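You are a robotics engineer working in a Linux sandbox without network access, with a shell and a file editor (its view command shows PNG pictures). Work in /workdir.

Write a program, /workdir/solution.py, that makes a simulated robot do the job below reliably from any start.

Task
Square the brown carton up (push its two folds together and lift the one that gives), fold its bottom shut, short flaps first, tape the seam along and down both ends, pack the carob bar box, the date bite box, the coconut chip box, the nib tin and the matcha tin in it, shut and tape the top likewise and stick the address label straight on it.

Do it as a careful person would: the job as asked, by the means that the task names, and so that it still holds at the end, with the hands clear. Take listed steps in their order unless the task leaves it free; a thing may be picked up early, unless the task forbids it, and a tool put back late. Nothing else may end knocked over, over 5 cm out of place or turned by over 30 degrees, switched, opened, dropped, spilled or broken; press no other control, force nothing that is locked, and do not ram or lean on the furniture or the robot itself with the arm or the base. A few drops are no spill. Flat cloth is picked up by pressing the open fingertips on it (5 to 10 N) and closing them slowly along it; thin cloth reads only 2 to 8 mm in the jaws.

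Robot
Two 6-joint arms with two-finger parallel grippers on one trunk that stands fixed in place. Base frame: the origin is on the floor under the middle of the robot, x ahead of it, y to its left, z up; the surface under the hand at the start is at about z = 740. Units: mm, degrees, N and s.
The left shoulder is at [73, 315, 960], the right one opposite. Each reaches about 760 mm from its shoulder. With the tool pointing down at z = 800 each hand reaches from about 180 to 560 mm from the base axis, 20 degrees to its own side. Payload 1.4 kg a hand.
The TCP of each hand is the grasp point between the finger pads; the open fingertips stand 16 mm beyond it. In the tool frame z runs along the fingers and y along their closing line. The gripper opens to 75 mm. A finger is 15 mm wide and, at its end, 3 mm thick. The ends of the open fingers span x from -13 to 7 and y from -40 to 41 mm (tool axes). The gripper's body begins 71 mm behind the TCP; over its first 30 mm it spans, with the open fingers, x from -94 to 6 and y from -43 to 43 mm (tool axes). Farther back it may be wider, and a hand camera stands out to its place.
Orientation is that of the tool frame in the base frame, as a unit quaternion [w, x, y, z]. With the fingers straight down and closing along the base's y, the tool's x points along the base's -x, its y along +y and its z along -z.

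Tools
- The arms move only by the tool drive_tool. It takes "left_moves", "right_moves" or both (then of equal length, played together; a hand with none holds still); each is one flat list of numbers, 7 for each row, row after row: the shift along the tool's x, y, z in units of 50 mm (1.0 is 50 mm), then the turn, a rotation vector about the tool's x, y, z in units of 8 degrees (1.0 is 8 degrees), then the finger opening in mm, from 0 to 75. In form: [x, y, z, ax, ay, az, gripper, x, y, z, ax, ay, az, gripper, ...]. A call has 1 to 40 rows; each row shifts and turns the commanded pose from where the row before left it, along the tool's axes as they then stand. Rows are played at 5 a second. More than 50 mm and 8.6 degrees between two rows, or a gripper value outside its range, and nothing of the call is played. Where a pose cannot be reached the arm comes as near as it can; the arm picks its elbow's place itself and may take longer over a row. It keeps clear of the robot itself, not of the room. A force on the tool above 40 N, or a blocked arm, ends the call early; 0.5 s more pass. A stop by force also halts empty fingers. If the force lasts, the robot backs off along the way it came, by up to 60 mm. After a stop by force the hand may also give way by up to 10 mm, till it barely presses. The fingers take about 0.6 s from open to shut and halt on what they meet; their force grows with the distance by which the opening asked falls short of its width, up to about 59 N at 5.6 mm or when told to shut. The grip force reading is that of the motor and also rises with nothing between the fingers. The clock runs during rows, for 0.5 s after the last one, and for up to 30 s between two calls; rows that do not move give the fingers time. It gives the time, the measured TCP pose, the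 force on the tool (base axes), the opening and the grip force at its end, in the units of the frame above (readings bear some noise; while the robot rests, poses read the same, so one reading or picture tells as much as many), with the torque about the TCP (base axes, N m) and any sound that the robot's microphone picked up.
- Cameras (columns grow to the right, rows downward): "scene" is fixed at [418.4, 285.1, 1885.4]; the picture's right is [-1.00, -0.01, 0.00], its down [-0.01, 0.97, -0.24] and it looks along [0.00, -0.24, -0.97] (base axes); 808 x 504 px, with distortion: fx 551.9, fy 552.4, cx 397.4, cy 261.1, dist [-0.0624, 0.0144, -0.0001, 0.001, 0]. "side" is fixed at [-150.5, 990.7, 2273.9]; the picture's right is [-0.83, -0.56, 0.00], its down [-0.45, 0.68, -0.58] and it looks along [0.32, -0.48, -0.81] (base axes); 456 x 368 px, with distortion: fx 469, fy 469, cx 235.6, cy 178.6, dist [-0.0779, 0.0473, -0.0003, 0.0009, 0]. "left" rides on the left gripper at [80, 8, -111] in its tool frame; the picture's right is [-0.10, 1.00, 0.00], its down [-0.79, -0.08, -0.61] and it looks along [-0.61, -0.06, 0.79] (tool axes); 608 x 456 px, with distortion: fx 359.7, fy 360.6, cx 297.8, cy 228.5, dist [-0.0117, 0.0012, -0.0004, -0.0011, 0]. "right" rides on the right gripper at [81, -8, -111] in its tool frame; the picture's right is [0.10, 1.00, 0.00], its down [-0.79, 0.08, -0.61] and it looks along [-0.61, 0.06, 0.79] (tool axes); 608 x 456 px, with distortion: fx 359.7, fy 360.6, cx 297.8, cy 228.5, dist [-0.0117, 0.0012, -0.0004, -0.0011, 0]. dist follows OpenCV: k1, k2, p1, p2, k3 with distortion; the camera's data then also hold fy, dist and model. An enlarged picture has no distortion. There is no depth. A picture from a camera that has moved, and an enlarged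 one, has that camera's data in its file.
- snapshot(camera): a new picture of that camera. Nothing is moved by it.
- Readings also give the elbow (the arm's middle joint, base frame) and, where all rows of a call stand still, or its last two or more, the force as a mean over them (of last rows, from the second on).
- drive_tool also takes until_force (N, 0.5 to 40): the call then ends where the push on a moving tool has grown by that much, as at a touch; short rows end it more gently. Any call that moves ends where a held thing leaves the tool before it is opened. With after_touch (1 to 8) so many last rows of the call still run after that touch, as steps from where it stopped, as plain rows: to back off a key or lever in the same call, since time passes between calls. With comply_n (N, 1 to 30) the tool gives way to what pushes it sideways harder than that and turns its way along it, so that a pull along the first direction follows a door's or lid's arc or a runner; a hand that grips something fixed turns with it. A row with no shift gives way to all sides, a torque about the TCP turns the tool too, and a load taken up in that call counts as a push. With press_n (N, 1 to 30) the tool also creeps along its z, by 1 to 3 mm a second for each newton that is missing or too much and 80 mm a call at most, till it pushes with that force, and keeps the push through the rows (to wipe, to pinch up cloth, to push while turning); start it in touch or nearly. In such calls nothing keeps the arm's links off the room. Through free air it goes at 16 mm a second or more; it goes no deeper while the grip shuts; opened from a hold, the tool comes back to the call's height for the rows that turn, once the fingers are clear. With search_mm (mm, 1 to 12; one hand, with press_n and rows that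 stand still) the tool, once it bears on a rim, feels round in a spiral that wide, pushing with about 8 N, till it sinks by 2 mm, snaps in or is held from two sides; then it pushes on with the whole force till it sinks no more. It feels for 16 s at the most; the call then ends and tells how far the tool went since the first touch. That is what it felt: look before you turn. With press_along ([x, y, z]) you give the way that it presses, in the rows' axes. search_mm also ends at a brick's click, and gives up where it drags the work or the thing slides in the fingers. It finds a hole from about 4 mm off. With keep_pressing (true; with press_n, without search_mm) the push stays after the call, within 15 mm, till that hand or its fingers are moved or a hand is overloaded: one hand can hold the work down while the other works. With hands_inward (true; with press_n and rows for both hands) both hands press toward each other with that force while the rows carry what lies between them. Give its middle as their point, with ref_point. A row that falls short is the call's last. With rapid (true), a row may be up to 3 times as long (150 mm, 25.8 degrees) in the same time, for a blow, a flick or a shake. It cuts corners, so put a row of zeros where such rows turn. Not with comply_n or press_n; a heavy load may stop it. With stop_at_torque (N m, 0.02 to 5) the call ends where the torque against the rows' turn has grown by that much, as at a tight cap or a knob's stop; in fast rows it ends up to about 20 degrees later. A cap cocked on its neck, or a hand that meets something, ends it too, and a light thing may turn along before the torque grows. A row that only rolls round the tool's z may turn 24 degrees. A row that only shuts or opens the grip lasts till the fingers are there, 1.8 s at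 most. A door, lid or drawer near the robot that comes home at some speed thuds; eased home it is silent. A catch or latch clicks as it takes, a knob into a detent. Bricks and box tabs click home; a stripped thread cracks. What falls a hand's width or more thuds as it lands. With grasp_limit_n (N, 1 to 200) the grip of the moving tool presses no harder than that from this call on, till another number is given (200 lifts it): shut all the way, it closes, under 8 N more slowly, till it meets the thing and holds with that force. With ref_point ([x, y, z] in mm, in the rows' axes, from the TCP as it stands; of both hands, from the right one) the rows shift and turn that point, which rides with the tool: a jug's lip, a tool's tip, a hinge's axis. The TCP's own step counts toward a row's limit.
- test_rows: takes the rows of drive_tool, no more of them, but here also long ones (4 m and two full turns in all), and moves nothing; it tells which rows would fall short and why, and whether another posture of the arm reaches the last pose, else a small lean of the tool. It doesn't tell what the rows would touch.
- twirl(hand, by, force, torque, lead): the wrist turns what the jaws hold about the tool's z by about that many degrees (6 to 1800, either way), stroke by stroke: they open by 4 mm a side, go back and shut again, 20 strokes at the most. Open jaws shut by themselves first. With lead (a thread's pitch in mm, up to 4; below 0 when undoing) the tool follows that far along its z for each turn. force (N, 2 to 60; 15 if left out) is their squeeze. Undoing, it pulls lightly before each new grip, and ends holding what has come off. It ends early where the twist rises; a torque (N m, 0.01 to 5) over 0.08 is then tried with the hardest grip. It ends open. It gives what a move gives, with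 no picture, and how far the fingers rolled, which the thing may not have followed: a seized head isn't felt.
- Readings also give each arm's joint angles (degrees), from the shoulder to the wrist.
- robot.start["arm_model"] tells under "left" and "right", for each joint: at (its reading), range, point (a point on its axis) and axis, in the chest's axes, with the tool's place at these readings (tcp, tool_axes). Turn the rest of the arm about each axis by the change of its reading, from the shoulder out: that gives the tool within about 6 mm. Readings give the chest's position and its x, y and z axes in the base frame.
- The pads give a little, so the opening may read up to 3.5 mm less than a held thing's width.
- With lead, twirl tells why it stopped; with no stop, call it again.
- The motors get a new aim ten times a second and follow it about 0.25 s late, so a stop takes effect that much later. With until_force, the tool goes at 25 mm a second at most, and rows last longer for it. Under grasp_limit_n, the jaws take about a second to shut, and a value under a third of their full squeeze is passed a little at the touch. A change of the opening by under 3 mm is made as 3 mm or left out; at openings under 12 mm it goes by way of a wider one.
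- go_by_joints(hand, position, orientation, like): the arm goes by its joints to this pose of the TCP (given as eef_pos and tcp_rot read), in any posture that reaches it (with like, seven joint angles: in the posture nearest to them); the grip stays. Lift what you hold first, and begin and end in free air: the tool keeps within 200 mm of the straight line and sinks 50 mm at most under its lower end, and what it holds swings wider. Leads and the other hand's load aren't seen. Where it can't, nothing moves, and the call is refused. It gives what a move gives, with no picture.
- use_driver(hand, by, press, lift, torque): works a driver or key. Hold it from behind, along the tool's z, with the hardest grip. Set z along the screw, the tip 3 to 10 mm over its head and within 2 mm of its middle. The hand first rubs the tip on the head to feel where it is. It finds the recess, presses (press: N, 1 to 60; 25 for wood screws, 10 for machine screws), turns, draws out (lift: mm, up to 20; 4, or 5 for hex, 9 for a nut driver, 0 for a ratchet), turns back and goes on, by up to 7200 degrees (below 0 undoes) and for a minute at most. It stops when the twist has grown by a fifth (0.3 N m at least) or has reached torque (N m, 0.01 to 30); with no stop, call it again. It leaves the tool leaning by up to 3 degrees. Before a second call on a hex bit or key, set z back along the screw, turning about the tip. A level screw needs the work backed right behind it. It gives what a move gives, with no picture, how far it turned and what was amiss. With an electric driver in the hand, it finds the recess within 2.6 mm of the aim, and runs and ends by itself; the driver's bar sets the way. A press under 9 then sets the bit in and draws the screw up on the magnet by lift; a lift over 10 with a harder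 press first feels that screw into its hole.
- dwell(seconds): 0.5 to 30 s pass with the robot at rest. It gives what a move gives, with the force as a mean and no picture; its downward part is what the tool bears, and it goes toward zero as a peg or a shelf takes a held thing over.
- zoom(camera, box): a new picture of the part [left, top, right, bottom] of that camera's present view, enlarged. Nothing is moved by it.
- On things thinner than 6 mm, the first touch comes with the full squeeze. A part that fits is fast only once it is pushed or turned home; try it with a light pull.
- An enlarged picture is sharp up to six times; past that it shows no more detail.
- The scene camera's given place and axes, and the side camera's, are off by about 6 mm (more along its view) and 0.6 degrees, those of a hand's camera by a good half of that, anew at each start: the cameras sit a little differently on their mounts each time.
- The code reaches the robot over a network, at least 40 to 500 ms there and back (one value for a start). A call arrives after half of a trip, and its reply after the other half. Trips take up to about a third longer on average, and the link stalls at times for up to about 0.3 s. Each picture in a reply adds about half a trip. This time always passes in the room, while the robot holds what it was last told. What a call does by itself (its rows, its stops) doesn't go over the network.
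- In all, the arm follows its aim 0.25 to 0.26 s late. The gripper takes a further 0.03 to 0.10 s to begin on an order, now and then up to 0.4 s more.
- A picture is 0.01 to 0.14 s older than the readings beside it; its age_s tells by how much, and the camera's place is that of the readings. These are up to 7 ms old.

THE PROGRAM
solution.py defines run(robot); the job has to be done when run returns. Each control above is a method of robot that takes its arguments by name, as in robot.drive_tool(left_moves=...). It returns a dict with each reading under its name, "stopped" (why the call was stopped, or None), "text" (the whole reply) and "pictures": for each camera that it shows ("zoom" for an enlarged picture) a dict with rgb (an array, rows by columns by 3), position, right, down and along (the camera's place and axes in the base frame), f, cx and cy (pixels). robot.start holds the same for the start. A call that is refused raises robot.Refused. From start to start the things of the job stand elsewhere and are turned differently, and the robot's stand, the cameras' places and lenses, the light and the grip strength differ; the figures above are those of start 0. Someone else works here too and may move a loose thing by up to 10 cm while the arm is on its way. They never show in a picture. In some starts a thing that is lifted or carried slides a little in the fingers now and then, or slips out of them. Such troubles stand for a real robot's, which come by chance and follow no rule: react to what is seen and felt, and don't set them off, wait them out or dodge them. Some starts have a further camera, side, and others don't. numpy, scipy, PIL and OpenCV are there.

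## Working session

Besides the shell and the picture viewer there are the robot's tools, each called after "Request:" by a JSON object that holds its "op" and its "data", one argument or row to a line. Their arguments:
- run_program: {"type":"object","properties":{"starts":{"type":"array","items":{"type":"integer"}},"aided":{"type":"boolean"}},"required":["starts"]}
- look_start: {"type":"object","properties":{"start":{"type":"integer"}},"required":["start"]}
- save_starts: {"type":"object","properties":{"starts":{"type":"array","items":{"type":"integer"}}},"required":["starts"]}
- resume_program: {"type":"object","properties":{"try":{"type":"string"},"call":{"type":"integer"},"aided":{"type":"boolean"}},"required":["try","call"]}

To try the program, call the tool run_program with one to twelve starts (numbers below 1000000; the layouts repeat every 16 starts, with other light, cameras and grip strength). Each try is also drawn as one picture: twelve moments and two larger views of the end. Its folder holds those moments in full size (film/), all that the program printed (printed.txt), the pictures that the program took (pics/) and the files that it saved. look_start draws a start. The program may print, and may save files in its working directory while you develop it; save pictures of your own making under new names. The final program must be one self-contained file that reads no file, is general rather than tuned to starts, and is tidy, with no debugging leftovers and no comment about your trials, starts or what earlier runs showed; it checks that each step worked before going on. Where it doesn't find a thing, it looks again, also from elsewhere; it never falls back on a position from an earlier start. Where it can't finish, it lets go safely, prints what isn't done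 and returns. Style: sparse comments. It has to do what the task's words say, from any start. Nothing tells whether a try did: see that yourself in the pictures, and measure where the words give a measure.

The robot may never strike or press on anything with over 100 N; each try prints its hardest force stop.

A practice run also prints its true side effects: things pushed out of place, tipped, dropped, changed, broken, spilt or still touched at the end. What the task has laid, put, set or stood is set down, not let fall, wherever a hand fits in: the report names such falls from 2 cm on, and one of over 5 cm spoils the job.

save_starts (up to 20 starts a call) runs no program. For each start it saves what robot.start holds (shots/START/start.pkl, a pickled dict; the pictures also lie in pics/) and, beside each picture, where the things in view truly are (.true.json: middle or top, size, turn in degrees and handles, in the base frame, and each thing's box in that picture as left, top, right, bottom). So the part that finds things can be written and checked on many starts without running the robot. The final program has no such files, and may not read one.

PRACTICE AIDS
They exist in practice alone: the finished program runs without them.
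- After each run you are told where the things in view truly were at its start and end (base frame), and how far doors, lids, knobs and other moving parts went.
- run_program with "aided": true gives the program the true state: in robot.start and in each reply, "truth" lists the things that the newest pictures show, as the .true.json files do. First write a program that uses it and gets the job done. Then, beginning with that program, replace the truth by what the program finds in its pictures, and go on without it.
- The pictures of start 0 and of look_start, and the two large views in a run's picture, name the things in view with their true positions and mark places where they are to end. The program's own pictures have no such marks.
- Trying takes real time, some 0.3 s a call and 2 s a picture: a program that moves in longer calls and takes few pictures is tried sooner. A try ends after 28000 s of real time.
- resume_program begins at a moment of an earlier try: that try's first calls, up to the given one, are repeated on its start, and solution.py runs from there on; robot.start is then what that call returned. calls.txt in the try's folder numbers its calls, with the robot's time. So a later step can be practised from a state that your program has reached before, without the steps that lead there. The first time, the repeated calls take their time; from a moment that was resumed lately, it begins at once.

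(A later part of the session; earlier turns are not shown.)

```bash
cd /workdir; cat src/d_steps.py | sed -n 1,380p
```

```text
FOLD_AT = Place(388, -8, 13)  # both hands reach the short flaps here
TAPE_AT = Place(445, -20, 60)  # here the gun passes the holding arm
ROLLER, ROLL = V(141.5, -50.5, 0), V(37, 8.5, 0)  # in the gun's frame
GUN_Z = 37
TURN_GRIP, TAPE_GRIP = V(-52, -17.5, 0), V(-38, -17.5, 0)
TURN_HAND, TAPE_HAND = ry(-18) @ DOWN, ry(-10) @ DOWN @ rz(180)
CLAMP_HAND = {"left": rz(210) @ ry(-60) @ DOWN @ rz(-45), "right": rz(15) @ ry(-55) @ DOWN @ rz(100)}
# Where each good goes in the carton (across, along, underside), and the hand's pitch as it takes and leaves it
STOW = {"carob bar box": (33, -30, 8, 14, 14), "date bite box": (-33, -30, 8, 14, 14),
        "coconut chip box": (-31, -28, 44, 14, 14), "nib tin": (31, -57, 40, 20, 24), "matcha tin": (31, 1, 40, 16, 5)}
LABEL_HAND, LABEL_X = ry(-63) @ DOWN @ rz(-90), -33
PAD = 7  # from a fingertip's middle to what it touches
FLAP_END = 90, 60  # place and pitch of a pinch that keeps the hand clear of the other flaps
FOLDED = 33  # a flap that has been folded springs back no farther
HOLD = 21  # N with which the left hand keeps the carton down


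def along_seam(pitch, lean=0):
    """Fingers closing across the seam, pointing away from its near end and, by lean, to the near side."""
    return rz(-90) @ rx(-lean) @ ry(-pitch) @ DOWN


def on_flap(half, angle, r, off):
    """Outward and upward place of a point that stands off a flap's outer face."""
    a = rad(angle)
    return half - r * np.sin(a) + off * np.cos(a), r * np.cos(a) + off * np.sin(a)


class Job:
    def __init__(self, robot):
        self.arms = Arms(robot)
        self.eyes = Eyes(self.arms)
        self.top, self.flaps = TALL, np.zeros(4)

    def survey(self):
        eyes = self.eyes
        eyes.clear_the_view()
        self.arms.park()
        self.box = eyes.first_flat()
        for _ in range(3):
            learnt = all(eyes.calibrate(h, self.box) for h in SIDE)
            self.box, before = eyes.flat(self.box), self.box
            if learnt and self.box.near(before, 3, 1):
                break
        else:
            raise Trouble("the hands' cameras did not see the carton well")
        self.room = Room(eyes.look("scene"), self.box)
        walls = rim((-80, 80), (-114, 114))
        self.fold_at = self.room.nearest(FOLD_AT, walls)
        self.tape_at = self.room.nearest(TAPE_AT, np.vstack([walls, rim((-25, 25), (-195, 0))]))
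        self.gun = self.gun_home = eyes.gun(eyes.gun(Place(400, -400, 0), 330))
        self.label = eyes.label(eyes.label(Place(*self.gun.origin[:2] + V(180, 0), 0), 330))
        self.goods, near = {}, Place(400, 200, 90)
        for name in GOODS:
            near = self.goods[name] = eyes.good(name, eyes.good(name, near, 300 if len(self.goods) == 0 else 220), 20)
        self.note("places", self.fold_at, self.tape_at, self.arms.rest["left"][0], self.arms.rest["right"][0])

    def withdraw(self):
        """Lets go of the carton and takes the hands out of the way."""
        arms = self.arms
        arms.untrim()
        for h in SIDE:
            p, R = arms.pose(h)
            if np.linalg.norm(p - arms.rest[h][0]) > 60:
                with suppress(Trouble):
                    arms.go(h, (p, R, max(arms.grip[h], 30)), push=FREE[h], speed=99, spin=20, hold=3)
                    back = p - 55 * R[:, 2] + 15 * UP
                    arms.go(h, (back, R, None), (V(*back[:2], max(back[2], TABLE + self.top + 95)), R, None), speed=15, hold=0)
        arms.park()

    def attempt(self, action, *arguments):
        """Tells whether the action ran to its end; if it did not, the hands are taken away."""
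        try:
            action(*arguments)
            return True
        except Trouble as trouble:
            self.note("FAILED", action.__name__, str(trouble)[:90])
            self.withdraw()
            return False

    def see_box(self, guess=None, flaps=None):
        """The flaps are taken to stand as expected, or else as they last did."""
        likely = [self.flaps] if flaps is None else [V(*flaps), self.flaps]
        self.box, self.shear, self.flaps = self.eyes.box(guess or self.box, self.top, likely)

    def slide(self, start, end):
        """Slides the flat carton's middle from start to end under the fingertips of both hands."""
        arms = self.arms

        def tips(k, up):
            frame, pair = start.towards(end, k), {}
            for h, s in SIDE.items():
                p = frame.origin + rz((k - 0.5) * (end.yaw - start.yaw)) @ V(0, s * 95, 9 + up)
                far = p - shoulder(h)
                R = rz(heading(far)) @ ry(-np.interp(np.hypot(*far[:2]), [400, 540], [12, 26])) @ DOWN
                pair[h] = (p - 16 * R[:, 2], R, 0)
            return pair

        arms.move(**both(tips(0, 110)), by_joints=True, hold=0)
        arms.move(**both(tips(0, 25)), hold=0)
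        arms.move(**both(tips(0, 3)), speed=6, hold=0)
        arms.move(push={h: -4 * UP for h in SIDE})
        way = {h: tips(1, 0)[h][0] - tips(0, 0)[h][0] for h in SIDE}
        push = {h: 3 * w / max(np.linalg.norm(w), 10) - 3.5 * UP for h, w in way.items()}
        arms.move(**both(*[tips(k, 3) for k in np.linspace(0, 1, 7)[1:]]), speed=7, push=push, hold=3)
        for _ in range(2):
            self.note("slide lag", *[arms.aim[h][0] - arms.pose(h)[0] for h in SIDE])
            for h in SIDE:
                arms.trim(h, [UP], 0.8)
            arms.move(push=push)
        self.note("slide lag", *[arms.aim[h][0] - arms.pose(h)[0] for h in SIDE])
        arms.untrim()
        arms.move(push=FREE)
        arms.move(**both(tips(1, 25), tips(1, 110)), speed=20, hold=0)
        arms.park()

    def lay_out(self):
        for _ in range(10):
            middle = self.box.moved(y=-75)
            end = self.room.next_slide(middle)
            if end is None:
                return
            self.note("slide", end.moved(y=75))
            self.attempt(self.slide, middle, end)
            self.box = self.eyes.flat(middle.towards(end, 0.7).moved(y=75), 60)
        raise Trouble("the flat carton would not slide into place")

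    def raise_fold(self, lean, rise, force):
        """Pushes the folds together and swings the one that rises over, a little past square."""
        arms, flat = self.arms, self.box
        C = flat.axes

        def folds(gap, z):
            return {"left": flat.tip(0, 115 + gap, z[0], rx(-22) @ rz(25) @ ry(-10) @ DOWN, 0),
                    "right": flat.tip(0, -265 - gap, z[1], rx(-lean) @ rz(-25 * (lean < 0)) @ ry(-10) @ DOWN, 0)}

        def squeeze(left, down, right):
            return {"left": C @ V(0, -left, -down), "right": C @ V(0, right, 0)}

        def backstop(t):
            k = np.clip((t - 24) / 48, 0, 1)
            return flat.tip(0, 115, floor[0], rx(-22 - 13 * k) @ rz(25 - 25 * k) @ ry(-10) @ DOWN)

        def lifter(t):
            slant = np.interp(t, [39, 72, 102], [8, 20, 12])
            over = rx(-max(slant, t - 90)) @ UP * np.clip((t - 15) * 0.7, 0, 20)
            return flat.tip(*V(0, -113, floor[1]) + rx(-t) @ V(0, -150, 0) - over, rx(-slant) @ ry(-10 - t / 9) @ DOWN)

        def swing(start, end, force, hold=0):
            ts = np.linspace(start, end, abs(end - start) // 3 + 1)[1:]
            diagonal = unit(V(0, 220 + 150 * np.cos(rad(end)), -150 * np.sin(rad(end))))
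            arms.move(left=[backstop(t) for t in ts], right=[lifter(t) for t in ts], hold=hold,
                      push={"left": C @ V(0, -0.7 * force, -5), "right": force * C @ diagonal})

        arms.move(**both(folds(12, (150, 150))), by_joints=True, hold=0)
        arms.move(**both(folds(12, (22, 22))))
        arms.move(**both(folds(12, (-3, -3))), speed=4)
        floor = V(*[arms.tip(h)[2] - TABLE for h in SIDE])
        z = floor + V(0, rise)
        arms.move(**both(folds(12, z)), speed=3)
        arms.move(**both(folds(0, z)), speed=4, push=squeeze(4, 3, 3))
        arms.move(hold=3, push=squeeze(12, 6, 13))
        self.note("folds", floor, *[flat.local(arms.tip(h)) for h in SIDE])
        if np.linalg.norm(arms.tip("left") - arms.tip("right")) < 352:
            raise Trouble("a finger slipped over the fold")
        arms.move(**both(folds(0, z + V(0, 8))), speed=2, hold=3, ramp=6, push=squeeze(0.86 * force, 0.37 * force, force))
        self.note("squeezed", *[flat.local(arms.tip(h)) for h in SIDE], *[arms.now[h + "_wrist_force"] for h in SIDE])
        arms.go("right", folds(-3, z + V(0, 32))["right"], speed=3, hold=0)
        swing(15, 24, 10)
        swing(24, 51, 4)
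        swing(51, 72, 3, 2)
        self.note("lag", (arms.aim["right"][0] - arms.pose("right")[0]) @ C)
        lag = (arms.aim["right"][0] - arms.pose("right")[0]) @ C[:, 1]
        if lag > 32:
            swing(72, 15, 3)
        if not 0 < lag < 32:
            raise Trouble("the fold did not rise")
        swing(72, 114, 4)
        arms.shift("right", C @ V(0, 44, -32), speed=6)
        arms.dwell(12)
        self.note("over", *[flat.local(arms.tip(h)) for h in SIDE])
        p, stop = arms.aim["right"][0], backstop(114)[0]
        arms.go("right", (p + C @ V(0, -110, 50), None, None), (p + C @ V(0, -210, 60), None, None),
                speed=12, hold=0, push=FREE["right"])
        arms.move(push=FREE)
        arms.move(left=[(stop + C @ V(0, 20, 30), None, None), (stop + C @ V(0, 70, 170), None, None)],
                  right=[(p + C @ V(0, -220, 115), None, None)], hold=0)
        arms.park()

    def square(self):
        for way in ((-12, 5, 28), (-12, 4, 33), (10, 0, 30), (-12, 6, 35), (-12, 3, 30), (10, 1, 35), (-12, 7, 33), (-12, 5, 38)):
            self.lay_out()
            if self.attempt(self.raise_fold, *way):
                with suppress(Trouble):
                    self.box, angle = self.eyes.tube(self.box)
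                    if abs(angle - 90) < 18:
                        return
            self.box = self.eyes.flat(self.box, 60)
        raise Trouble("the carton would not open")

    def shut_on(self, hand, what, least, most, limit=200):
        self.arms.fingers(hand, 0, hold=3 if limit == 200 else 5, grasp_limit_n=limit)
        self.note(what, self.arms.width(hand))
        if not least < self.arms.width(hand) < most:
            raise Trouble(f"the {hand} hand missed the {what}")

    def swing_up(self, goal):
        """Lifts the lying carton by its upper bottom flap and stands it bottom up."""
        arms, tube = self.arms, self.box

        def hand(pitch):
            return ry(-pitch) @ DOWN @ rz(-90)

        def holding(x, z):
            return goal.tip(*V(x, 0, z) - 35 * hand(20)[:, 2], hand(20))

        A = hand(45)
        inward, across = A[:, 2], unit(V(1, 0, 1))
        edge = V(-125.5, 0, 155) + 40 * inward + 20 * across
        arms.go("right", tube.tip(*edge - 90 * inward + 40 * UP, A, 75), by_joints=True, hold=0)
        arms.go("right", tube.tip(*edge - 60 * inward, A), tube.tip(*edge, A), speed=15)
        arms.go("right", tube.tip(*edge + 72 * across, A), speed=12, hold=0)
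        self.shut_on("right", "flap", 1.2, 8)
        arms.go("right", holding(-65, 245), speed=14, spin=4)
        arms.go("right", *[holding(228 * np.sin(rad(a)) - 75, 228 * np.cos(rad(a))) for a in (10, 20, 30, 41)], speed=12)
        arms.fingers("right", 75)
        arms.shift("right", 10 * UP - 75 * arms.aim["right"][1][:, 2])
        arms.park()

    def stand(self):
        goal = self.fold_at.moved(x=5, y=-5, yaw=-2)
        for _ in range(4):
            done = self.attempt(self.swing_up, goal)
            if not done:
                with suppress(Trouble):
                    self.box = self.eyes.tube(self.box)[0]
                    continue
            with suppress(Trouble):
                return self.see_box(goal)
            self.box = self.eyes.tube(self.box)[0]
        raise Trouble("the carton would not stand up")

    def pinch(self, place, y, pitch, lean, r, opening=None):
        """The left hand's fingers astride the far long flap, r from its crease."""
        return place.tip(*V(76.7, y, self.top - 2) + ry(-lean) @ V(0, 0, r), along_seam(pitch, -lean), opening)

    def take_flap(self, y, pitch, lean, r):
        arms = self.arms
        arms.go("left", self.pinch(self.box, y + 25, pitch, lean, 112, 62), by_joints=True, hold=0)
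        arms.go("left", self.pinch(self.box, y, pitch, lean, r, 62 if lean < 30 else 36), speed=12)
        arms.settle("left")
        self.shut_on("left", "flap", 1.2, 8)

    def tow(self, goal, *hold):
        self.arms.go("left", *[self.pinch(self.box.towards(goal, k), *hold) for k in (0.25, 0.5, 0.75, 1)], speed=8, spin=3)
        self.arms.settle("left")
        self.box = goal

    def leave_flap(self, y, pitch, lean, r):
        self.arms.fingers("left", 40)
        self.arms.untrim("left")
        self.arms.go("left", self.pinch(self.box, y + 25, pitch, lean, 112), speed=12, hold=0)

    def drag(self, goal):
        hold = (40, 35, self.flaps[0], 45) if self.flaps[2] < 40 else (*FLAP_END, self.flaps[0], 45)
        self.take_flap(*hold)
        self.tow(goal, *hold)
        self.leave_flap(*hold)
        self.arms.park("left")

    def place(self, goal, mm=15, degrees=5):
        """Moves the open carton by its far long flap."""
        for i in range(4):
            if self.box.near(goal, mm + 4 * i, degrees + i):
                return
            self.attempt(self.drag, goal)
            self.see_box()
        if not self.box.near(goal, mm + 20, degrees + 6):
            raise Trouble("the carton would not move into place")

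    def fold(self, fingers, half, hinge, end, start=0, brace=0):
        """Folds flaps inward under the given fingers, with a push that follows the angle and radius that they read.

        The other hand, if one folds alone, holds against it and presses down by brace. Gives the way back.
        """
        arms, box = self.arms, self.box
        out = {h: SIDE[h] * (V(0, 1, 0) if half > 100 else V(1, 0, 0)) for h in fingers}

        def radius(a):
            return np.interp(a, [30, 90], [58, 50])

        def tips(a, away=0, up=0):
            x, z = on_flap(half, a, radius(a), PAD)
            return {h: box.tip(*spot + out[h] * (x + away) + UP * (hinge + z + up), attitude, grip)
                    for h, (spot, attitude, grip) in fingers.items()}

        arms.move(**both(tips(start, 22, 50), hands=fingers), by_joints=True, hold=0)
        arms.move(**both(tips(start, 22), hands=fingers), speed=10)
        arms.settle(*fingers)
        arms.move(**both(tips(start), hands=fingers), speed=10)
        force, angle, stalled = {h: V(2, 0) for h in fingers}, dict.fromkeys(fingers, start), 0
        while min(angle.values()) < end and stalled < 5:
            least = min(angle.values())
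            goal = min(least + 14, end + 9)
            c, s = np.cos(rad(goal - 6)), np.sin(rad(goal - 6))
            push = {h: box.axes @ (f[0] * (-c * out[h] - s * UP) + f[1] * (c * UP - s * out[h])) for h, f in force.items()}
            push.update({h: -sum(push.values()) * V(1, 1, 0) - brace * UP for h in SIDE if h not in fingers})
            arms.move(**both(tips(goal), hands=fingers), speed=8, hold=1, ramp=2, push=push)
            for h in fingers:
                p = box.local(arms.tip(h)) - fingers[h][0]
                x, z = half - p @ out[h], p[2] - hinge
                r = np.hypot(x, z)
                angle[h] = deg(np.arctan2(x, z) + np.arcsin(min(1, PAD / r)))
                force[h] = np.clip(force[h] + V((goal - angle[h] - 3) * 0.22, (radius(angle[h]) - r) * 0.2), [1, -5], [20, 6])
            self.note("fold", goal, angle, force)
            stalled = stalled + 1 if min(angle.values()) < least + 1.5 else 0
        return both(tips(end - 20, 0, 4), tips(45, 10, 20), tips(20, 10, 55), hands=fingers)

    def leave_folds(self, way_back):
        self.arms.untrim()
        self.arms.move(**way_back, speed=15, hold=0, push=FREE)
        self.arms.park()

    def fold_short(self):
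        """Two spread fingertips on each flap also keep the walls square."""
        fingers = {h: (V(0, 0, 0), rz(90 - 90 * s) @ along_seam(27), 52) for h, s in SIDE.items()}
        self.leave_folds(self.fold(fingers, 111.7, self.top - 5.7, 97))

    def trap_short(self):
        """Presses the short flaps flat and, as they would spring back, bends the far long flap over their edges."""
        arms, box = self.arms, self.box

        def bridge(z):
            return box.tip(-14, 59, self.top + z, ry(-12) @ rz(6) @ along_seam(-39), 0)

        arms.go("right", bridge(105), by_joints=True, hold=0)
        arms.go("right", bridge(62), speed=15)
        arms.settle("right")
        arms.go("right", bridge(2), speed=8, push=-5 * UP, ramp=9)
        arms.settle("right")
        self.take_flap(*FLAP_END, self.flaps[0], 42)
        arms.go("left", *[self.pinch(box, *FLAP_END, lean, 42) for lean in (15, 28)], spin=4)
        arms.untrim("right")
        arms.go("right", bridge(40), speed=12, hold=0, push=FREE["right"])
        arms.shift("right", box.axes @ V(-10, -50, 70), hold=0)
        arms.park("right")

    def crease_far(self):
        """Bends the far long flap so far that, let go, it keeps the short ones down."""
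        def lean_to(*leans, hold=0):
            self.arms.go("left", *[self.pinch(self.box, *FLAP_END, lean, 42) for lean in leans], spin=4, hold=hold)

        self.trap_short()
        lean_to(40, 50)
        self.tow(self.tape_at, *FLAP_END, 50, 42)
        lean_to(60, 70, hold=20)
        lean_to(56, 42, 28, hold=2)
        self.leave_flap(*FLAP_END, 28, 42)
        self.arms.park("left")

    def fold_long(self):
        """The far flap goes first, against a brace on the near wall; pressed flat, it frees the near one of the short ones."""
        arms, (far, near) = self.arms, self.flaps[:2]

        def wall(away, up=0):
            return self.box.tip(-78.5 - PAD - away, 0, self.top - 28 + up, ry(-50) @ DOWN, 70)

        arms.go("right", wall(45, 70), by_joints=True, hold=0)
        arms.go("right", wall(18), speed=15)
        arms.settle("right")
        arms.go("right", wall(0), speed=6)
        way_back = self.fold({"left": (V(0, 0, 0), along_seam(27, 25), 0)}, 76.7, self.top - 2, 81, far - 3)
        arms.move(push={"left": -16 * UP, "right": FREE["right"]})
        arms.untrim("right")
        arms.go("right", wall(25), wall(30, 70), speed=15, hold=0)
        way_back.update(self.fold({"right": (V(0, 0, 0), ry(-33) @ DOWN, 70)}, 76.7, self.top - 2, 81, near, 16))
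        self.leave_folds(way_back)
```

```bash
cd /workdir; cat src/d_steps.py | sed -n 380,745p
```

```text
    def fold_flaps(self):
        """Folds the short flaps, then the long ones, going by what the flaps are seen to do."""
        for _ in range(9):
            far, near, short = *self.flaps[:2], min(self.flaps[2:])
            if short < FOLDED < max(far, near):
                break
            if min(far, near) > FOLDED:
                return
            if short < FOLDED:
                place, action, outcome = self.fold_at, self.fold_short, [0, 0, 55, 55]
            elif far < 18:
                place, action, outcome = self.fold_at, self.crease_far, [30, near, 82, 86]
            else:
                place, action, outcome = self.tape_at, self.fold_long, [47, 47, 86, 86]
            self.place(place, 22, 8)
            self.attempt(action)
            self.see_box(flaps=outcome)
        raise Trouble("the flaps would not stay folded")

    def at_gun(self, place, spot, attitude, up, grip=None):
        return place.at(*spot + UP * (GUN_Z + up)), place.axes @ attitude, grip

    def see_gun(self):
        """If someone has moved the gun, its home has moved with it."""
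        left, self.gun = self.gun, self.eyes.gun(self.gun)
        if not self.gun.near(left, 22, 12):
            self.gun_home = self.gun.moved(*left.local(self.gun_home.origin)[:2], self.gun_home.yaw - left.yaw)

    def grasp_gun(self, spot, attitude):
        arms = self.arms
        arms.go("right", self.at_gun(self.gun, spot, attitude, 120, 60), by_joints=True, spin=8, hold=0)
        arms.go("right", self.at_gun(self.gun, spot, attitude, 45))
        arms.settle("right")
        seen = self.eyes.below("right", see_gun, self.gun, 0.4)
        if not (seen and seen.near(self.gun, 22, 10)):
            raise Trouble("the tape gun is not where it was")
        self.gun = self.gun.towards(seen, 0.6)
        arms.go("right", self.at_gun(self.gun, spot, attitude, 0), speed=8)
        self.shut_on("right", "handle", 17, 27)
        arms.untrim("right")
        arms.go("right", self.at_gun(self.gun, spot, attitude, 24), speed=6, push=3.5 * UP)

    def lay_gun(self, place, spot, attitude):
        arms = self.arms
        arms.go("right", self.at_gun(place, spot, attitude, 24), speed=10, spin=5)
        arms.settle("right", times=2)
        arms.go("right", self.at_gun(place, spot, attitude, 0), speed=5, push=FREE["right"], ramp=9)
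        arms.fingers("right", 60)
        arms.untrim("right")
        arms.go("right", self.at_gun(place, spot, attitude, 120), hold=0)
        arms.park("right")
        self.gun = self.eyes.gun(place)

    def turn_gun(self, goal):
        if self.attempt(self.grasp_gun, TURN_GRIP, TURN_HAND) and not self.attempt(self.lay_gun, goal, TURN_GRIP, TURN_HAND):
            self.gun = self.eyes.gun(goal, 100)

    def handy(self):
        """The gun turned about its roll just so far that the hand can take it the way that taping needs."""
        roll = self.gun.at(*ROLL)
        for turn in sorted(range(-176, 181, 4), key=abs):
            goal = Place(*(roll - rz(self.gun.yaw + turn) @ ROLL)[:2], self.gun.yaw + turn)
            twist = ik("right", *self.at_gun(goal, TAPE_GRIP, TAPE_HAND, 0)[:2])[0][5]
            if 0 < twist < (107 if turn else 113):
                return goal
        raise Trouble("the tape gun lies out of reach")

    def take_gun(self):
        for _ in range(7):
            self.see_gun()
            goal = self.handy()
            if goal.yaw != self.gun.yaw:
                self.turn_gun(goal)
            elif self.attempt(self.lift_gun):
                return
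        raise Trouble("the tape gun could not be picked up")

    def lift_gun(self):
        self.grasp_gun(TAPE_GRIP, TAPE_HAND)
        self.arms.go("right", self.at_gun(self.gun, TAPE_GRIP, TAPE_HAND, 140), hold=0)

    def hold_shut(self):
        """Presses both long flaps down, one finger on each, beyond the middle of the seam."""
        arms, A = self.arms, along_seam(25)
        arms.go("left", self.box.tip(0, 57, self.top + 95, A, 70), by_joints=True, hold=0)
        arms.go("left", self.box.tip(0, 57, self.top + 55, A), speed=15)
        arms.settle("left")
        for up, share, opening in ((35, 0, 70), (22, 0.25, 62), (10, 0.5, 56), (0, 0.8, 54), (0, 1, 54)):
            arms.go("left", self.box.tip(0, 57, self.top + up, A, opening), speed=8, hold=1, ramp=2, push=-HOLD * share * UP)
            arms.trim("left", [UP], 0.5)
        self.note("shut", self.box.local(arms.tip("left")) - self.top * UP)

    def hold_aside(self):
        arms, A = self.arms, along_seam(20, 22)
        arms.untrim("left")
        arms.shift("left", self.box.axes @ V(0, 25, 25), speed=6, hold=0, push=FREE["left"])
        arms.go("left", self.box.tip(60, 60, self.top + 25, A, 0), self.box.tip(57, 15, self.top + 20, A), speed=10)
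        arms.settle("left")
        arms.go("left", self.box.tip(57, 15, self.top - 2, A), speed=6, hold=0)
        arms.go("left", push=-HOLD * UP, ramp=4, hold=3)

    def with_gun(self, y, z, tilt):
        """Pose of the hand that has the gun's roller over the seam, z above the carton's top."""
        A = self.box.axes @ np.array([[0, 0, -1], [0, -1, 0], [-1, 0, 0]]) @ rz(-tilt)
        return self.box.at(0, y, self.top + z) + A @ (TAPE_GRIP - self.roller), A @ TAPE_HAND, None

    def roll(self, *points, force=(0, 0), contact=None, gain=0.5, **options):
        """Takes the roller through (y, z, tilt) with a force along y and z; gives the y and z that it reached."""
        arms, box = self.arms, self.box
        path = [self.with_gun(*point) for point in points]
        lever, push = box.at(0, points[-1][0], self.top + points[-1][1]) - path[-1][0], box.axes @ V(0, *force)
        brace = -HOLD * UP - np.clip(force[0], -5, 6) * box.axes[:, 1]
        arms.move(right=path, push={"right": np.r_[push + 4 * UP, np.cross(lever / 1000, push)], "left": brace}, **options)
        if gain:
            arms.trim("right", [box.axes[:, contact]] if contact else [], gain, lever)
        p, R = arms.pose("right")
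        at = box.local(p + R @ TAPE_HAND.T @ (self.roller - TAPE_GRIP)) - self.top * UP
        self.note("roll", points[-1], force, "->", at, " ".join(arms.sounds[self.heard:]))
        self.heard = len(arms.sounds)
        return at[1:]

    def run_tape(self):
        arms, roll = self.arms, self.roll
        arms.go("right", self.with_gun(-150, 30, 10), by_joints=True, hold=0, push=4 * UP)
        roll((-150, -10, 10), speed=15, gain=0.8)
        roll((-145, -45, 10), speed=10, gain=0.8)
        roll((-136, -62, 10), speed=6)
        loose = arms.offset["right"]
        y, z = roll((-122, -62, 10), force=(3, 0), contact=1, speed=4, hold=3)
        roll((y, -62, 10), force=(8, 0), contact=1)
        for height in (-44, -28, -12):
            y, z = roll((y - 3, height, 10), force=(7.5, 0), contact=1, speed=4)
        wall, arms.offset["right"] = y - 4, loose
        for height in range(-4, 32, 6):
            y, z = roll((wall + np.clip(height, 0, 8), height, 10), force=(1.5, 0), gain=0, speed=3)
            if y > wall + 10 and z > 0:
                break
        else:
            raise Trouble("the roller did not get over the near edge")
        y, top = roll((max(y, wall + 22), z + 2, 10), force=(1, 0), gain=0, speed=3, hold=0)
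        y, top = roll((y + 8, 12, 10), force=(2, -7), contact=2, speed=3)
        for along, tilt in ((wall + 62, 6), (wall + 96, 0)):
            y, top = roll((along, top, tilt), force=(1, -7), contact=2, speed=6, spin=3)
        self.hold_aside()
        for along, tilt in ((-5, -10), (20, -22), (45, -35), (75, -50), (wall + 226, -57)):
            y, top = roll((along, top, tilt), force=(0, -7), contact=2, speed=6, spin=3)
        for along in wall + np.arange(233, 280, 6):
            y, z = roll((along, top - 2, -57), force=(0, -4), gain=0, speed=3)
            if z < top - 9:
                break
        else:
            raise Trouble("the roller did not get over the far edge")
        y, z = roll((y - 2, top - 28, -57), force=(-3, -1), contact=1, speed=3)
        for depth in (34, 54, 74):
            y, z = roll((y + 3, top - depth, -57), force=(-7.5, 0), contact=1, speed=4)
        del arms.sounds[:]
        self.heard = 0
        for tilt in (-50, -43, -36, -29, -22):
            roll((y + 4, top - 74, tilt), force=(-5, 0), gain=0, spin=3, hold=1)
            if "snap" in arms.sounds:
                break
        else:
            raise Trouble("the tape did not tear off")
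        roll((y + 40, top - 66, tilt), (y + 45, 40, tilt), (y, 75, -25), gain=0, speed=12, hold=0)

    def stow_gun(self):
        arms = self.arms
        arms.untrim()
        arms.go("right", self.at_gun(self.gun, TAPE_GRIP, TAPE_HAND, 150), by_joints=True, hold=0, push=4 * UP)
        arms.park("left")
        self.lay_gun(self.gun, TAPE_GRIP, TAPE_HAND)

    def tape_seam(self):
        arms = self.arms
        self.roller, self.heard = ROLLER, 0
        self.hold_shut()
        self.run_tape()
        arms.untrim("left")
        arms.shift("left", self.box.axes @ V(15, 0, 25), speed=6, hold=0, push=FREE["left"])
        arms.shift("left", self.box.axes @ V(40, 20, 30), hold=0)
        arms.go("right", self.with_gun(0, 85, -10), hold=0)
        self.stow_gun()

    def tape(self):
        for _ in range(3):
            self.place(self.tape_at, 25, 8)
            self.take_gun()
            self.tape_seam()
            taped = self.eyes.taped(self.box, self.top)
            if taped:
                self.box = taped
                return
            self.see_box()
        raise Trouble("the tape did not hold")

    def clamped(self, place, y, z, gap=-2):
        return {h: place.tip(s * (78.5 + gap), y, z, CLAMP_HAND[h], 0) for h, s in SIDE.items()}

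    def clamp(self, y, z, force):
        """Holds the carton between the fingertips of both hands, on its long walls."""
        arms, box = self.arms, self.box
        arms.move(**both(self.clamped(box, y, z + 130, 50)), by_joints=True, hold=0)
        arms.move(**both(self.clamped(box, y, z + 15, 30)), speed=20, hold=0)
        arms.move(**both(self.clamped(box, y, z, 14)), speed=8)
        arms.settle(*SIDE, times=2)
        arms.move(**both(self.clamped(box, y, z)), speed=4, hold=0)
        arms.move(push={h: -s * force * box.axes[:, 0] for h, s in SIDE.items()}, ramp=4, hold=4)

    def unclamp(self, place, y, z):
        arms = self.arms
        arms.move(**both(self.clamped(place, y, z, 3)), push=FREE, ramp=4, hold=3)
        arms.untrim()
        arms.move(**both(self.clamped(place, y, z + 5, 28), self.clamped(place, y, z + 130, 50)), speed=15, hold=0)
        arms.park()

    def turn_over(self):
        """Lifts the carton off centre, so that it swings round, and sets it down on its taped end."""
        arms, box = self.arms, self.box
        self.clamp(45, 88, 13)
        for y, z in ((55, 120), (80, 160), (110, 185), (130, 204), (125, 186), (90, 180), (45, 162), (10, 133), (-12, 98)):
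            arms.move(**both(self.clamped(box, y, z)), speed=8, hold=1)
            for h in SIDE:
                arms.trim(h, [box.axes[:, 0]], 0.4)
        self.unclamp(box, -12, 98)
        self.top = SHORT
        self.see_box(box.moved(y=28), [0] * 4)

    def pick(self, name):
        arms, A, width = self.arms, along_seam(STOW[name][3]), GOODS[name][0][0]
        good = self.goods[name]
        arms.go("left", self.drawn_in(good.tip(0, 0, 130, A, min(75, width + 20))), by_joints=True, hold=0)
        for _ in range(4):
            arms.go("left", good.tip(0, 0, 70, A), speed=15)
            arms.settle("left")
            good, before = self.eyes.below("left", lambda view, guess, r: see_good(view, name, guess, r), good, 0.4), good
            if good is None or good.near(before, 7, 6):
                break
        if good is None:
            raise Trouble(f"the {name} is not where it was")
        self.goods[name] = good
        arms.go("left", good.tip(0, 0, 21, A), speed=9)
        arms.settle("left")
        self.shut_on("left", name, width - 5, width + 3, 11)
        arms.untrim("left")
        arms.go("left", good.tip(0, 0, 70, A), speed=8, hold=0)
        arms.go("left", self.drawn_in(good.tip(0, 0, 215, along_seam(14))), speed=20, hold=0)

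    def drawn_in(self, waypoint):
        """The left hand's waypoint, moved towards the shoulder as far as its reach demands."""
        p, R, opening = waypoint
        way = (shoulder("left") - p) * V(1, 1, 0)
        return next((p + k * way, R, opening) for k in np.linspace(0, 0.4, 21) if k == 0.4 or ik("left", p + k * way, R)[1] > 3)

    def stow(self, name):
        arms, box = self.arms, self.box
        x, y, z, _, pitch = STOW[name]
        lean = -13 * np.sign(x)

        def inside(k, up, opening=None):
            return box.tip(k * x, y + (1 - k) * (-26 - y) * 0.5, up, along_seam(pitch, k * lean), opening)

        arms.go("left", box.tip(0, -26, 215, along_seam(14)), speed=20, spin=4)
        arms.settle("left")
        arms.go("left", inside(0.4, 135), inside(0.8, 105), speed=10, spin=4, hold=0)
        arms.go("left", inside(1, z + 48), speed=8, spin=4)
        arms.settle("left")
        arms.go("left", inside(1, z + 12), speed=6)
        self.note("stow", box.local(arms.tip("left")), arms.width("left"))
        if arms.width("left") < 30 or box.local(arms.tip("left"))[2] > z + 36:
            raise Trouble(f"the {name} did not go in")
        arms.fingers("left", arms.width("left") + 11)
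        arms.untrim("left")
        arms.go("left", inside(1, z + 55), inside(0.7, 115), inside(0.3, 150), box.tip(0, -26, 205, along_seam(14)),
                speed=12, hold=0)

    def put_back(self, name):
        arms, good, A = self.arms, self.goods[name], along_seam(STOW[name][3])
        p = arms.pose("left")[0]
        arms.untrim("left")
        arms.go("left", self.drawn_in((V(*p[:2], TABLE + 230), arms.aim["left"][1], None)), speed=12, hold=0)
        arms.go("left", self.drawn_in(good.tip(0, 0, 215, A)), good.tip(0, 0, 70, A), speed=20, hold=0)
        arms.go("left", good.tip(0, 0, 21, A), speed=6)
        arms.fingers("left", 75)

    def carry(self, name):
        try:
            self.pick(name)
            self.stow(name)
            self.arms.park("left")
        except Trouble:
            if self.arms.grip["left"] == 0 and abs(self.arms.width("left") - GOODS[name][0][0]) < 5:
                self.put_back(name)
            raise

    def pack(self):
        for name in GOODS:
            for _ in range(5):
                self.place(self.fold_at, 22, 7)
                self.goods[name] = self.eyes.good(name, self.goods[name])
                if np.all(np.abs(self.box.local(self.goods[name].origin)[:2]) < (75, 110)) or self.attempt(self.carry, name):
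                    break
                self.see_box()
            else:
                raise Trouble(f"the {name} could not be packed")
        self.see_box()

    def take_label(self):
        """Pinches the end that overhangs the feeder and peels the label off."""
        arms, label = self.arms, self.eyes.label(self.label)
        A = LABEL_HAND
        while ik("right", *label.tip(-42, 0, 77, A)[:2])[0][5] < -105:
            A = A @ rz(2)
        arms.go("right", label.tip(-130, 0, 170, A, 36), by_joints=True, hold=0)
        arms.go("right", label.tip(-85, 0, 92, A), speed=15)
        arms.settle("right", times=2)
        self.eyes.below("right", see_label, label, 0.4)
        arms.go("right", label.tip(-42, 0, 77, A), speed=8)
        arms.settle("right", times=2)
        arms.fingers("right", 0, hold=5, grasp_limit_n=200)
        arms.go("right", label.tip(-42, 0, 140, A), speed=5, hold=0)
        arms.go("right", label.tip(-80, 0, 215, A), speed=10, hold=0)
        arms.untrim("right")

    def lay_label(self):
        """Lets the hanging end touch first and draws the label down flat behind it."""
        arms, A = self.arms, rz(-90) @ LABEL_HAND
        place = self.box.moved(x=LABEL_X)

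        def arc(angle, up=0):
            return place.tip(0, -57 + 98 * np.cos(rad(angle)), self.top + 98 * np.sin(rad(angle)) + up, A)

        arms.go("right", arc(44, 50), by_joints=True, speed=20)
        arms.go("right", arc(44, 28), speed=8)
        arms.settle("right", times=2)
        for angle in (44, 32, 20, 10, 4):
            arms.go("right", arc(angle, 4), speed=5)
            arms.trim("right", gain=0.5)
        arms.go("right", arc(4, 8)[:2] + (10,), hold=4)
        arms.go("right", place.tip(0, 62, self.top + 16, A), speed=3, hold=0)
        arms.untrim()
        arms.go("right", place.tip(0, 100, self.top + 25, A), place.tip(0, 100, self.top + 70, A), speed=8, hold=0)
        arms.park("right")

    def press_label(self):
        arms, place, A = self.arms, self.box.moved(x=LABEL_X), along_seam(20)
        arms.go("left", place.tip(0, 0, self.top + 70, A, 54), by_joints=True, hold=0)
        arms.go("left", place.tip(0, 0, self.top + 25, A), speed=15)
        arms.settle("left")
        for opening in (54, 16):
            dabs = [place.tip(0, y, self.top + z, A, opening) for y in (0, -22, -44, 22, 44) for z in (20, -20, -20, 20)]
            arms.go("left", *dabs, speed=14)
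        arms.go("left", place.tip(0, 44, self.top + 70, A), hold=0)
        arms.park("left")

    def gun_back(self):
        for _ in range(4):
            self.see_gun()
            if self.gun.near(self.gun_home, 18, 10):
                return
            self.turn_gun(self.gun_home)
        raise Trouble("the tape gun would not go back")
```

```bash
cd /workdir; cat src/a_geometry.py src/b_arms.py
```

```text
"""Squares up the brown carton, tapes its bottom, packs it, tapes its top and labels it."""
import re
from contextlib import suppress

import cv2
import numpy as np
from scipy import ndimage
from scipy.optimize import least_squares, minimize
from scipy.spatial.transform import Rotation

rad, deg = np.radians, np.degrees
TABLE = 740.0
UP = np.array([0.0, 0.0, 1.0])
DOWN = np.diag([-1.0, 1.0, -1.0])
SIDE = {"left": 1, "right": -1}
LOW = np.array([-148, -88, 17, -88, 2, -118.0])
HIGH = np.array([173, 118, 175, 88, 178, 118.0])
STIFFNESS = np.array([78, 80, 80, 28, 11, 10.0])  # N m per radian


class Trouble(Exception):
    """A step did not have its effect."""


def V(*a):
    return np.array(a, float)


def unit(v):
    return np.asarray(v, float) / np.linalg.norm(v)


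def rx(a):
    c, s = np.cos(rad(a)), np.sin(rad(a))
    return np.array([[1, 0, 0], [0, c, -s], [0, s, c]])


def ry(a):
    c, s = np.cos(rad(a)), np.sin(rad(a))
    return np.array([[c, 0, s], [0, 1, 0], [-s, 0, c]])


def rz(a):
    c, s = np.cos(rad(a)), np.sin(rad(a))
    return np.array([[c, -s, 0], [s, c, 0], [0, 0, 1]])


def rotvec(R):
    return deg(Rotation.from_matrix(R).as_rotvec())


def from_rotvec(v):
    return Rotation.from_rotvec(rad(v)).as_matrix()


def wrap(a, period=360.0):
    return (a + period / 2) % period - period / 2


def heading(v):
    return deg(np.arctan2(v[1], v[0]))


class Place:
    """A level frame on the table. A carton's seam runs along its y."""

    def __init__(self, x, y, yaw):
        self.origin, self.yaw, self.axes = V(x, y, TABLE), float(yaw), rz(yaw)

    def numbers(self):
        return V(*self.origin[:2], self.yaw)

    def at(self, x, y, z):
        return self.origin + self.axes @ V(x, y, z)

    def local(self, p):
        return (p - self.origin) @ self.axes

    def tip(self, x, y, z, attitude, grip=None):
        """Waypoint that puts the fingertips at a point of this frame."""
        R = self.axes @ attitude
        return self.at(x, y, z) - 16 * R[:, 2], R, grip

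    def moved(self, x=0, y=0, yaw=0):
        return Place(*self.at(x, y, 0)[:2], self.yaw + yaw)

    def towards(self, other, k):
        return Place(*(self.origin + k * (other.origin - self.origin))[:2], self.yaw + k * (other.yaw - self.yaw))

    def near(self, other, mm, degrees):
        return np.linalg.norm(self.origin - other.origin) < mm and abs(self.yaw - other.yaw) < degrees


def shoulder(hand):
    return V(60, 300 * SIDE[hand], 960)


def ik(hand, p, R):
    """Joint angles for a TCP pose and their least margin to a limit, in degrees."""
    s = SIDE[hand]
    w = p - R @ V(44, 0, 166.3) - shoulder(hand)
    yaw = heading(w)
    N = rz(-yaw) @ R @ DOWN
    lean = deg(np.arcsin(np.clip(-N[1, 2], -1, 1)))
    pitch = deg(np.arctan2(N[0, 2], N[2, 2]))
    roll = deg(np.arctan2(N[1, 0], N[1, 1]))
    r = np.hypot(w[0], w[1]) - 20 + 74 * np.sin(rad(pitch))
    h = w[2] + 74 * np.cos(rad(pitch))
    span = np.hypot(r, h)
    d = np.clip(span, 20, 516.2)
    q2 = deg(np.arctan2(r, h) - np.arccos((d * d + 264 ** 2 - 252.24 ** 2) / (2 * 264 * d)))
    q3 = deg(np.arccos((d * d - 264 ** 2 - 252.24 ** 2) / (2 * 264 * 252.24))) + 13.76
    q = V(-s * yaw, q2, q3, wrap(pitch + 180 - q2 - q3), 90 + s * lean, s * roll)
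    return q, min(np.min(q - LOW), np.min(HIGH - q), (512 - span) / 1.5)


def links(hand, q):
    """Shoulder, elbow, wrist pitch, wrist centre, TCP and tool axes for joint angles."""
    s = SIDE[hand]
    Z = rz(-s * q[0])
    a = shoulder(hand) + Z @ V(20, 0, 0)
    b = a + Z @ ry(q[1]) @ V(0, 0, 264)
    c = b + Z @ ry(q[1] + q[2] - 90) @ V(245, 0, 60)
    P = Z @ ry(q[1] + q[2] + q[3] - 180)
    w = c + P @ V(0, 0, -74)
    R = P @ rx(s * (q[4] - 90)) @ rz(s * q[5]) @ DOWN
    return a, b, c, w, w + R @ V(44, 0, 166.3), R


def jacobian(hand, q):
    """TCP shift (m) and turn for one radian of each joint."""
    p, R = links(hand, q)[4:]
    J = np.zeros((6, 6))
    for i in range(6):
        p1, R1 = links(hand, q + 0.01 * np.eye(6)[i])[4:]
        D = R1 @ R.T
        J[:, i] = np.r_[(p1 - p) / 1000, D[2, 1], D[0, 2], D[1, 0]] / rad(0.01)
    return J


def sag(hand, q):
    """Degrees by which the links give under their own weight, unseen by the readings."""
    a, b, c, w, p, R = links(hand, q)
    pitch, centre = rz(-SIDE[hand] * q[0])[:, 1], p + R @ V(-25, 0, -110)
    lean = SIDE[hand] * np.cross(pitch, (c - w) / 74)
    terms = ((pitch, centre - a + 1.5 * ((b + c) / 2 - a)), (pitch, centre - b + 0.75 * (c - b)), (pitch, centre - c), (lean, centre - w))
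    torque = [0.0098 * (axis[1] * lever[0] - axis[0] * lever[1]) for axis, lever in terms]
    return V(0, *torque, 0) * V(0, 0.08, 0.05, 0.6, 1.3, 0)


class Build:
    """How an arm departs from its readings: joint zeros, the base's shift and turn, the camera's shift and turn."""
    SPREAD = np.repeat([3, 3, 15, 2, 2.5, 0.3], 3)

    def __init__(self, hand, numbers=np.zeros(18)):
        self.hand, self.numbers, self.pivot = hand, numbers, shoulder(hand)
        self.zeros, self.shift, self.turn = numbers[:6], numbers[6:9], from_rotvec(numbers[9:12])
        self.camera_shift, self.camera_turn = numbers[12:15], from_rotvec(numbers[15:])

    def links(self, q):
        *points, R = links(self.hand, q + self.zeros + sag(self.hand, q))
        return *(self.pivot + self.shift + (points - self.pivot) @ self.turn.T), self.turn @ R

    def joints(self, p, R):
        q = ik(self.hand, self.pivot + (p - self.shift - self.pivot) @ self.turn, self.turn.T @ R)[0] - self.zeros
        return q - sag(self.hand, q)

    def camera(self, q, position, axes):
        """True place of the hand's camera from the place that is given."""
        (p0, R0), (p, R) = links(self.hand, q)[4:], self.links(q)[4:]
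        return p + R @ ((position - p0) @ R0 + self.camera_shift), R @ R0.T @ axes @ self.camera_turn


def margin(hand, waypoints):
    return min(ik(hand, *w[:2])[1] for w in waypoints)


STAY = (None, None, None)
FREE = {"left": V(0, 0, 0), "right": V(0, 0, 0)}


def both(*pairs, hands=SIDE):
    return {hand: [pair[hand] for pair in pairs] for hand in hands}


class Arms:
    """Drives the arms along waypoints (position, axes, opening), making up for their soft, sticky joints."""

    def __init__(self, robot):
        self.robot, self.now = robot, robot.start
        self.build = {h: Build(h) for h in SIDE}
        self.aim, self.sent = {h: self.pose(h) for h in SIDE}, {h: self.reading(h) for h in SIDE}
        self.grip = {h: float(np.clip(self.width(h), 0, 75)) for h in SIDE}
        self.sense, self.wrench, self.offset = ({h: np.zeros(6) for h in SIDE} for _ in range(3))
        self.sounds, self.rest = [], {h: (V(290, 350 * s, 1010), ry(-20) @ DOWN) for h, s in SIDE.items()}

    def call(self, control, **arguments):
        try:
            reply = getattr(self.robot, control)(**arguments)
        except self.robot.Refused as refusal:
            raise Trouble(f"{control} was refused: {refusal}")
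        if "left_eef_pos" in reply:
            self.now = reply
        for line in re.findall(r"heard: (.*)", reply["text"]):
            self.sounds += re.findall(r"[a-z]+", line)
        return reply

    def reading(self, hand):
        w, x, y, z = self.now[hand + "_tcp_rot"]
        return V(*self.now[hand + "_eef_pos"]), Rotation.from_quat([x, y, z, w]).as_matrix()

    def joints(self, hand):
        return ik(hand, *self.reading(hand))[0]

    def pose(self, hand):
        return self.build[hand].links(self.joints(hand))[4:]

    def tip(self, hand):
        p, R = self.pose(hand)
        return p + 16 * R[:, 2]

    def width(self, hand):
        return self.now[hand + "_gripper_width"]

    def dwell(self, seconds):
        self.call("dwell", seconds=seconds)

    def by_joints(self, hand, p, R):
        """Also makes sure that the robot's commanded pose is the one that later rows count from."""
        asked = links(hand, np.clip(self.build[hand].joints(p, R), LOW + 3, HIGH - 3))[4:]
        x, y, z, w = Rotation.from_matrix(asked[1]).as_quat().tolist()
        reply = self.call("go_by_joints", hand=hand, position=asked[0].tolist(), orientation=[w, x, y, z])
        for state in (self.sense, self.wrench, self.offset):
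            state[hand] = np.zeros(6)
        self.aim[hand], self.sent[hand] = (self.pose(hand), self.reading(hand)) if reply["stopped"] else ((p, R), asked)
        if reply["stopped"]:
            raise Trouble(reply["stopped"])

    def interpolate(self, paths, speed, spin, by_joints):
        poses, at, grip = [], dict(self.aim), dict(self.grip)
        for i in range(max(map(len, paths.values()))):
            goal, n = {}, 1
            for h, path in paths.items():
                p, R, opening = path[min(i, len(path) - 1)]
                goal[h] = (at[h][0] if p is None else p, at[h][1] if R is None else R)
                grip[h] = grip[h] if opening is None else opening
                way = np.linalg.norm(goal[h][0] - at[h][0]) / speed
                n = max(n, int(np.ceil(max(way, np.linalg.norm(rotvec(at[h][1].T @ goal[h][1])) / spin) - 1e-6)))
            for k in np.arange(1, n + 1) / n:
                step = {}
                for h, (p, R) in goal.items():
                    p0, R0 = at[h]
                    if by_joints:
                        arch = V(0, -min(1, 7 * k, 7 * (1 - k)) * min(6, np.linalg.norm(p - p0) / 40), 0, 0, 0, 0)
                        step[h] = (*links(h, (1 - k) * ik(h, p0, R0)[0] + k * ik(h, p, R)[0] + arch)[4:], grip[h])
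                    else:
                        step[h] = (p0 + k * (p - p0), R0 @ from_rotvec(k * rotvec(R0.T @ R)), grip[h])
                poses.append(step)
            at.update(goal)
        return poses

    def command(self, hand, q, sense, wrench):
        """The pose to ask for so that the arm stands at q and pushes with the wrench."""
        reach = np.linalg.norm((links(hand, q)[3] - shoulder(hand))[:2])
        friction = V(0.27, 0.95 + 0.003 * (reach - 330), 0.87, 0.72, 0.6, 0.55)
        give = deg(jacobian(hand, q).T @ wrench / STIFFNESS) if wrench.any() else 0
        return links(hand, np.clip(q + give + friction * sense + self.offset[hand], LOW + 3, HIGH - 3))[4:]

    def move(self, left=None, right=None, speed=30, spin=6, hold=2, push=None, ramp=3, by_joints=False,
             again=2, loose=False, **options):
        """Speed and spin are per row; push gives each hand a force or wrench, reached over ramp rows and kept."""
        paths = {h: path for h, path in (("left", left), ("right", right)) if path}
        push = push or {}
        paths.update({h: [STAY] for h in push if h not in paths})
        poses = self.interpolate(paths, speed, spin, by_joints)
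        poses += poses[-1:] * hold
        for h in paths:
            if margin(h, [poses[-1][h]]) < -25:
                raise Trouble(f"the {h} hand cannot reach there")
        before, sent, rows = dict(self.wrench), dict(self.sent), []
        self.wrench.update({h: np.r_[w, np.zeros(6)][:6] for h, w in push.items()})
        joints, wanted = {h: self.build[h].joints(*self.aim[h]) for h in paths}, {h: self.wrench[h] for h in paths}
        for i, step in enumerate(poses):
            goal, n, k = {}, 1, min(1, (i + 1) / min(ramp, len(poses)))
            for h in paths:
                q = self.build[h].joints(*step[h][:2])
                self.sense[h], joints[h] = np.clip(self.sense[h] + (q - joints[h]) / 0.12, -1, 1), q
                p, R = goal[h] = self.command(h, q, self.sense[h], (1 - k) * before[h] + k * self.wrench[h])
                n = max(n, int(np.linalg.norm(p - sent[h][0]) / 49) + 1,
                        int(np.linalg.norm(rotvec(sent[h][1].T @ R)) / 8.4) + 1)
            for rest in range(n, 0, -1):
                row = {"step": i}
                for h, (p, R) in goal.items():
                    shift, turn = (p - sent[h][0]) / rest, rotvec(sent[h][1].T @ R) / rest
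                    row[h] = np.round(np.r_[sent[h][1].T @ shift / 50, turn / 8, step[h][2]], 7).tolist()
                    sent[h] = (sent[h][0] + shift, sent[h][1] @ from_rotvec(turn))
                rows.append(row)
        for i in range(0, len(rows), 40):
            part = rows[i:i + 40]
            reply = self.call("drive_tool", **{h + "_moves": sum((row[h] for row in part), []) for h in paths}, **options)
            self.grip.update({h: part[-1][h][6] for h in paths})
            stop = reply["stopped"]
            short = [float(x) for pair in re.findall(r"short by ([\d.]+) mm and ([\d.]+)", reply["text"]) for x in pair]
            if stop or short:
                offset = dict(self.offset)
                for h in paths:
                    self.by_joints(h, *self.pose(h))
                slipped = re.search(r"row (\d+).*left the tool", stop or "")
                if (stop and not (loose and slipped)) or max(short, default=0) > 12 or not again:
                    raise Trouble(stop or "a pose was out of reach")
                rest = poses[part[min(int(slipped[1]), len(part) - 1) if slipped else -1]["step"]:]
                if slipped:
                    self.offset = offset
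                return self.move(**both(*rest, hands=paths), speed=speed, spin=spin, push=wanted, again=again - 1, loose=loose,
                                 **options)
        self.sent = sent
        self.aim.update({h: poses[-1][h][:2] for h in paths})

    def go(self, hand, *waypoints, push=None, **options):
        self.move(**{hand: list(waypoints) or [STAY]}, push=None if push is None else {hand: push}, **options)

    def shift(self, hand, by, **options):
        self.go(hand, (self.aim[hand][0] + by, None, None), **options)

    def fingers(self, hand, opening, hold=3, **options):
        self.go(hand, (None, None, opening), hold=hold, **options)

    def trim(self, hand, held=(), gain=0.7, lever=V(0, 0, 0)):
        """Offsets the joints against the pose error, except in the directions in which the lever's end is held."""
        (p, R), (p0, R0) = self.pose(hand), self.aim[hand]
        error = np.r_[(p0 - p) / 1000, rad(rotvec(R0 @ R.T))]
        for normal in held:
            error[:3] -= normal * (normal @ (error[:3] + np.cross(error[3:], lever / 1000)))
        change = deg(np.linalg.solve(jacobian(hand, ik(hand, p0, R0)[0]), error))
        self.offset[hand] = np.clip(self.offset[hand] + gain * change, -8, 8)

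    def settle(self, *hands, times=1):
        for _ in range(times):
            for h in hands:
                self.trim(h)
            self.move(**{h: [STAY] for h in hands}, hold=1)

    def untrim(self, *hands):
        for h in hands or SIDE:
            self.offset[h] = np.zeros(6)

    def park(self, *hands):
        """Takes hands that are in free air out of the cameras' way."""
        self.untrim(*hands)
        hands = hands or tuple(SIDE)
        self.move(**{h: [(*self.rest[h], None)] for h in hands},
                  speed=40, spin=8, hold=0, by_joints=True, push={h: FREE[h] for h in hands})
        for h in hands:
            self.by_joints(h, *self.aim[h])
```

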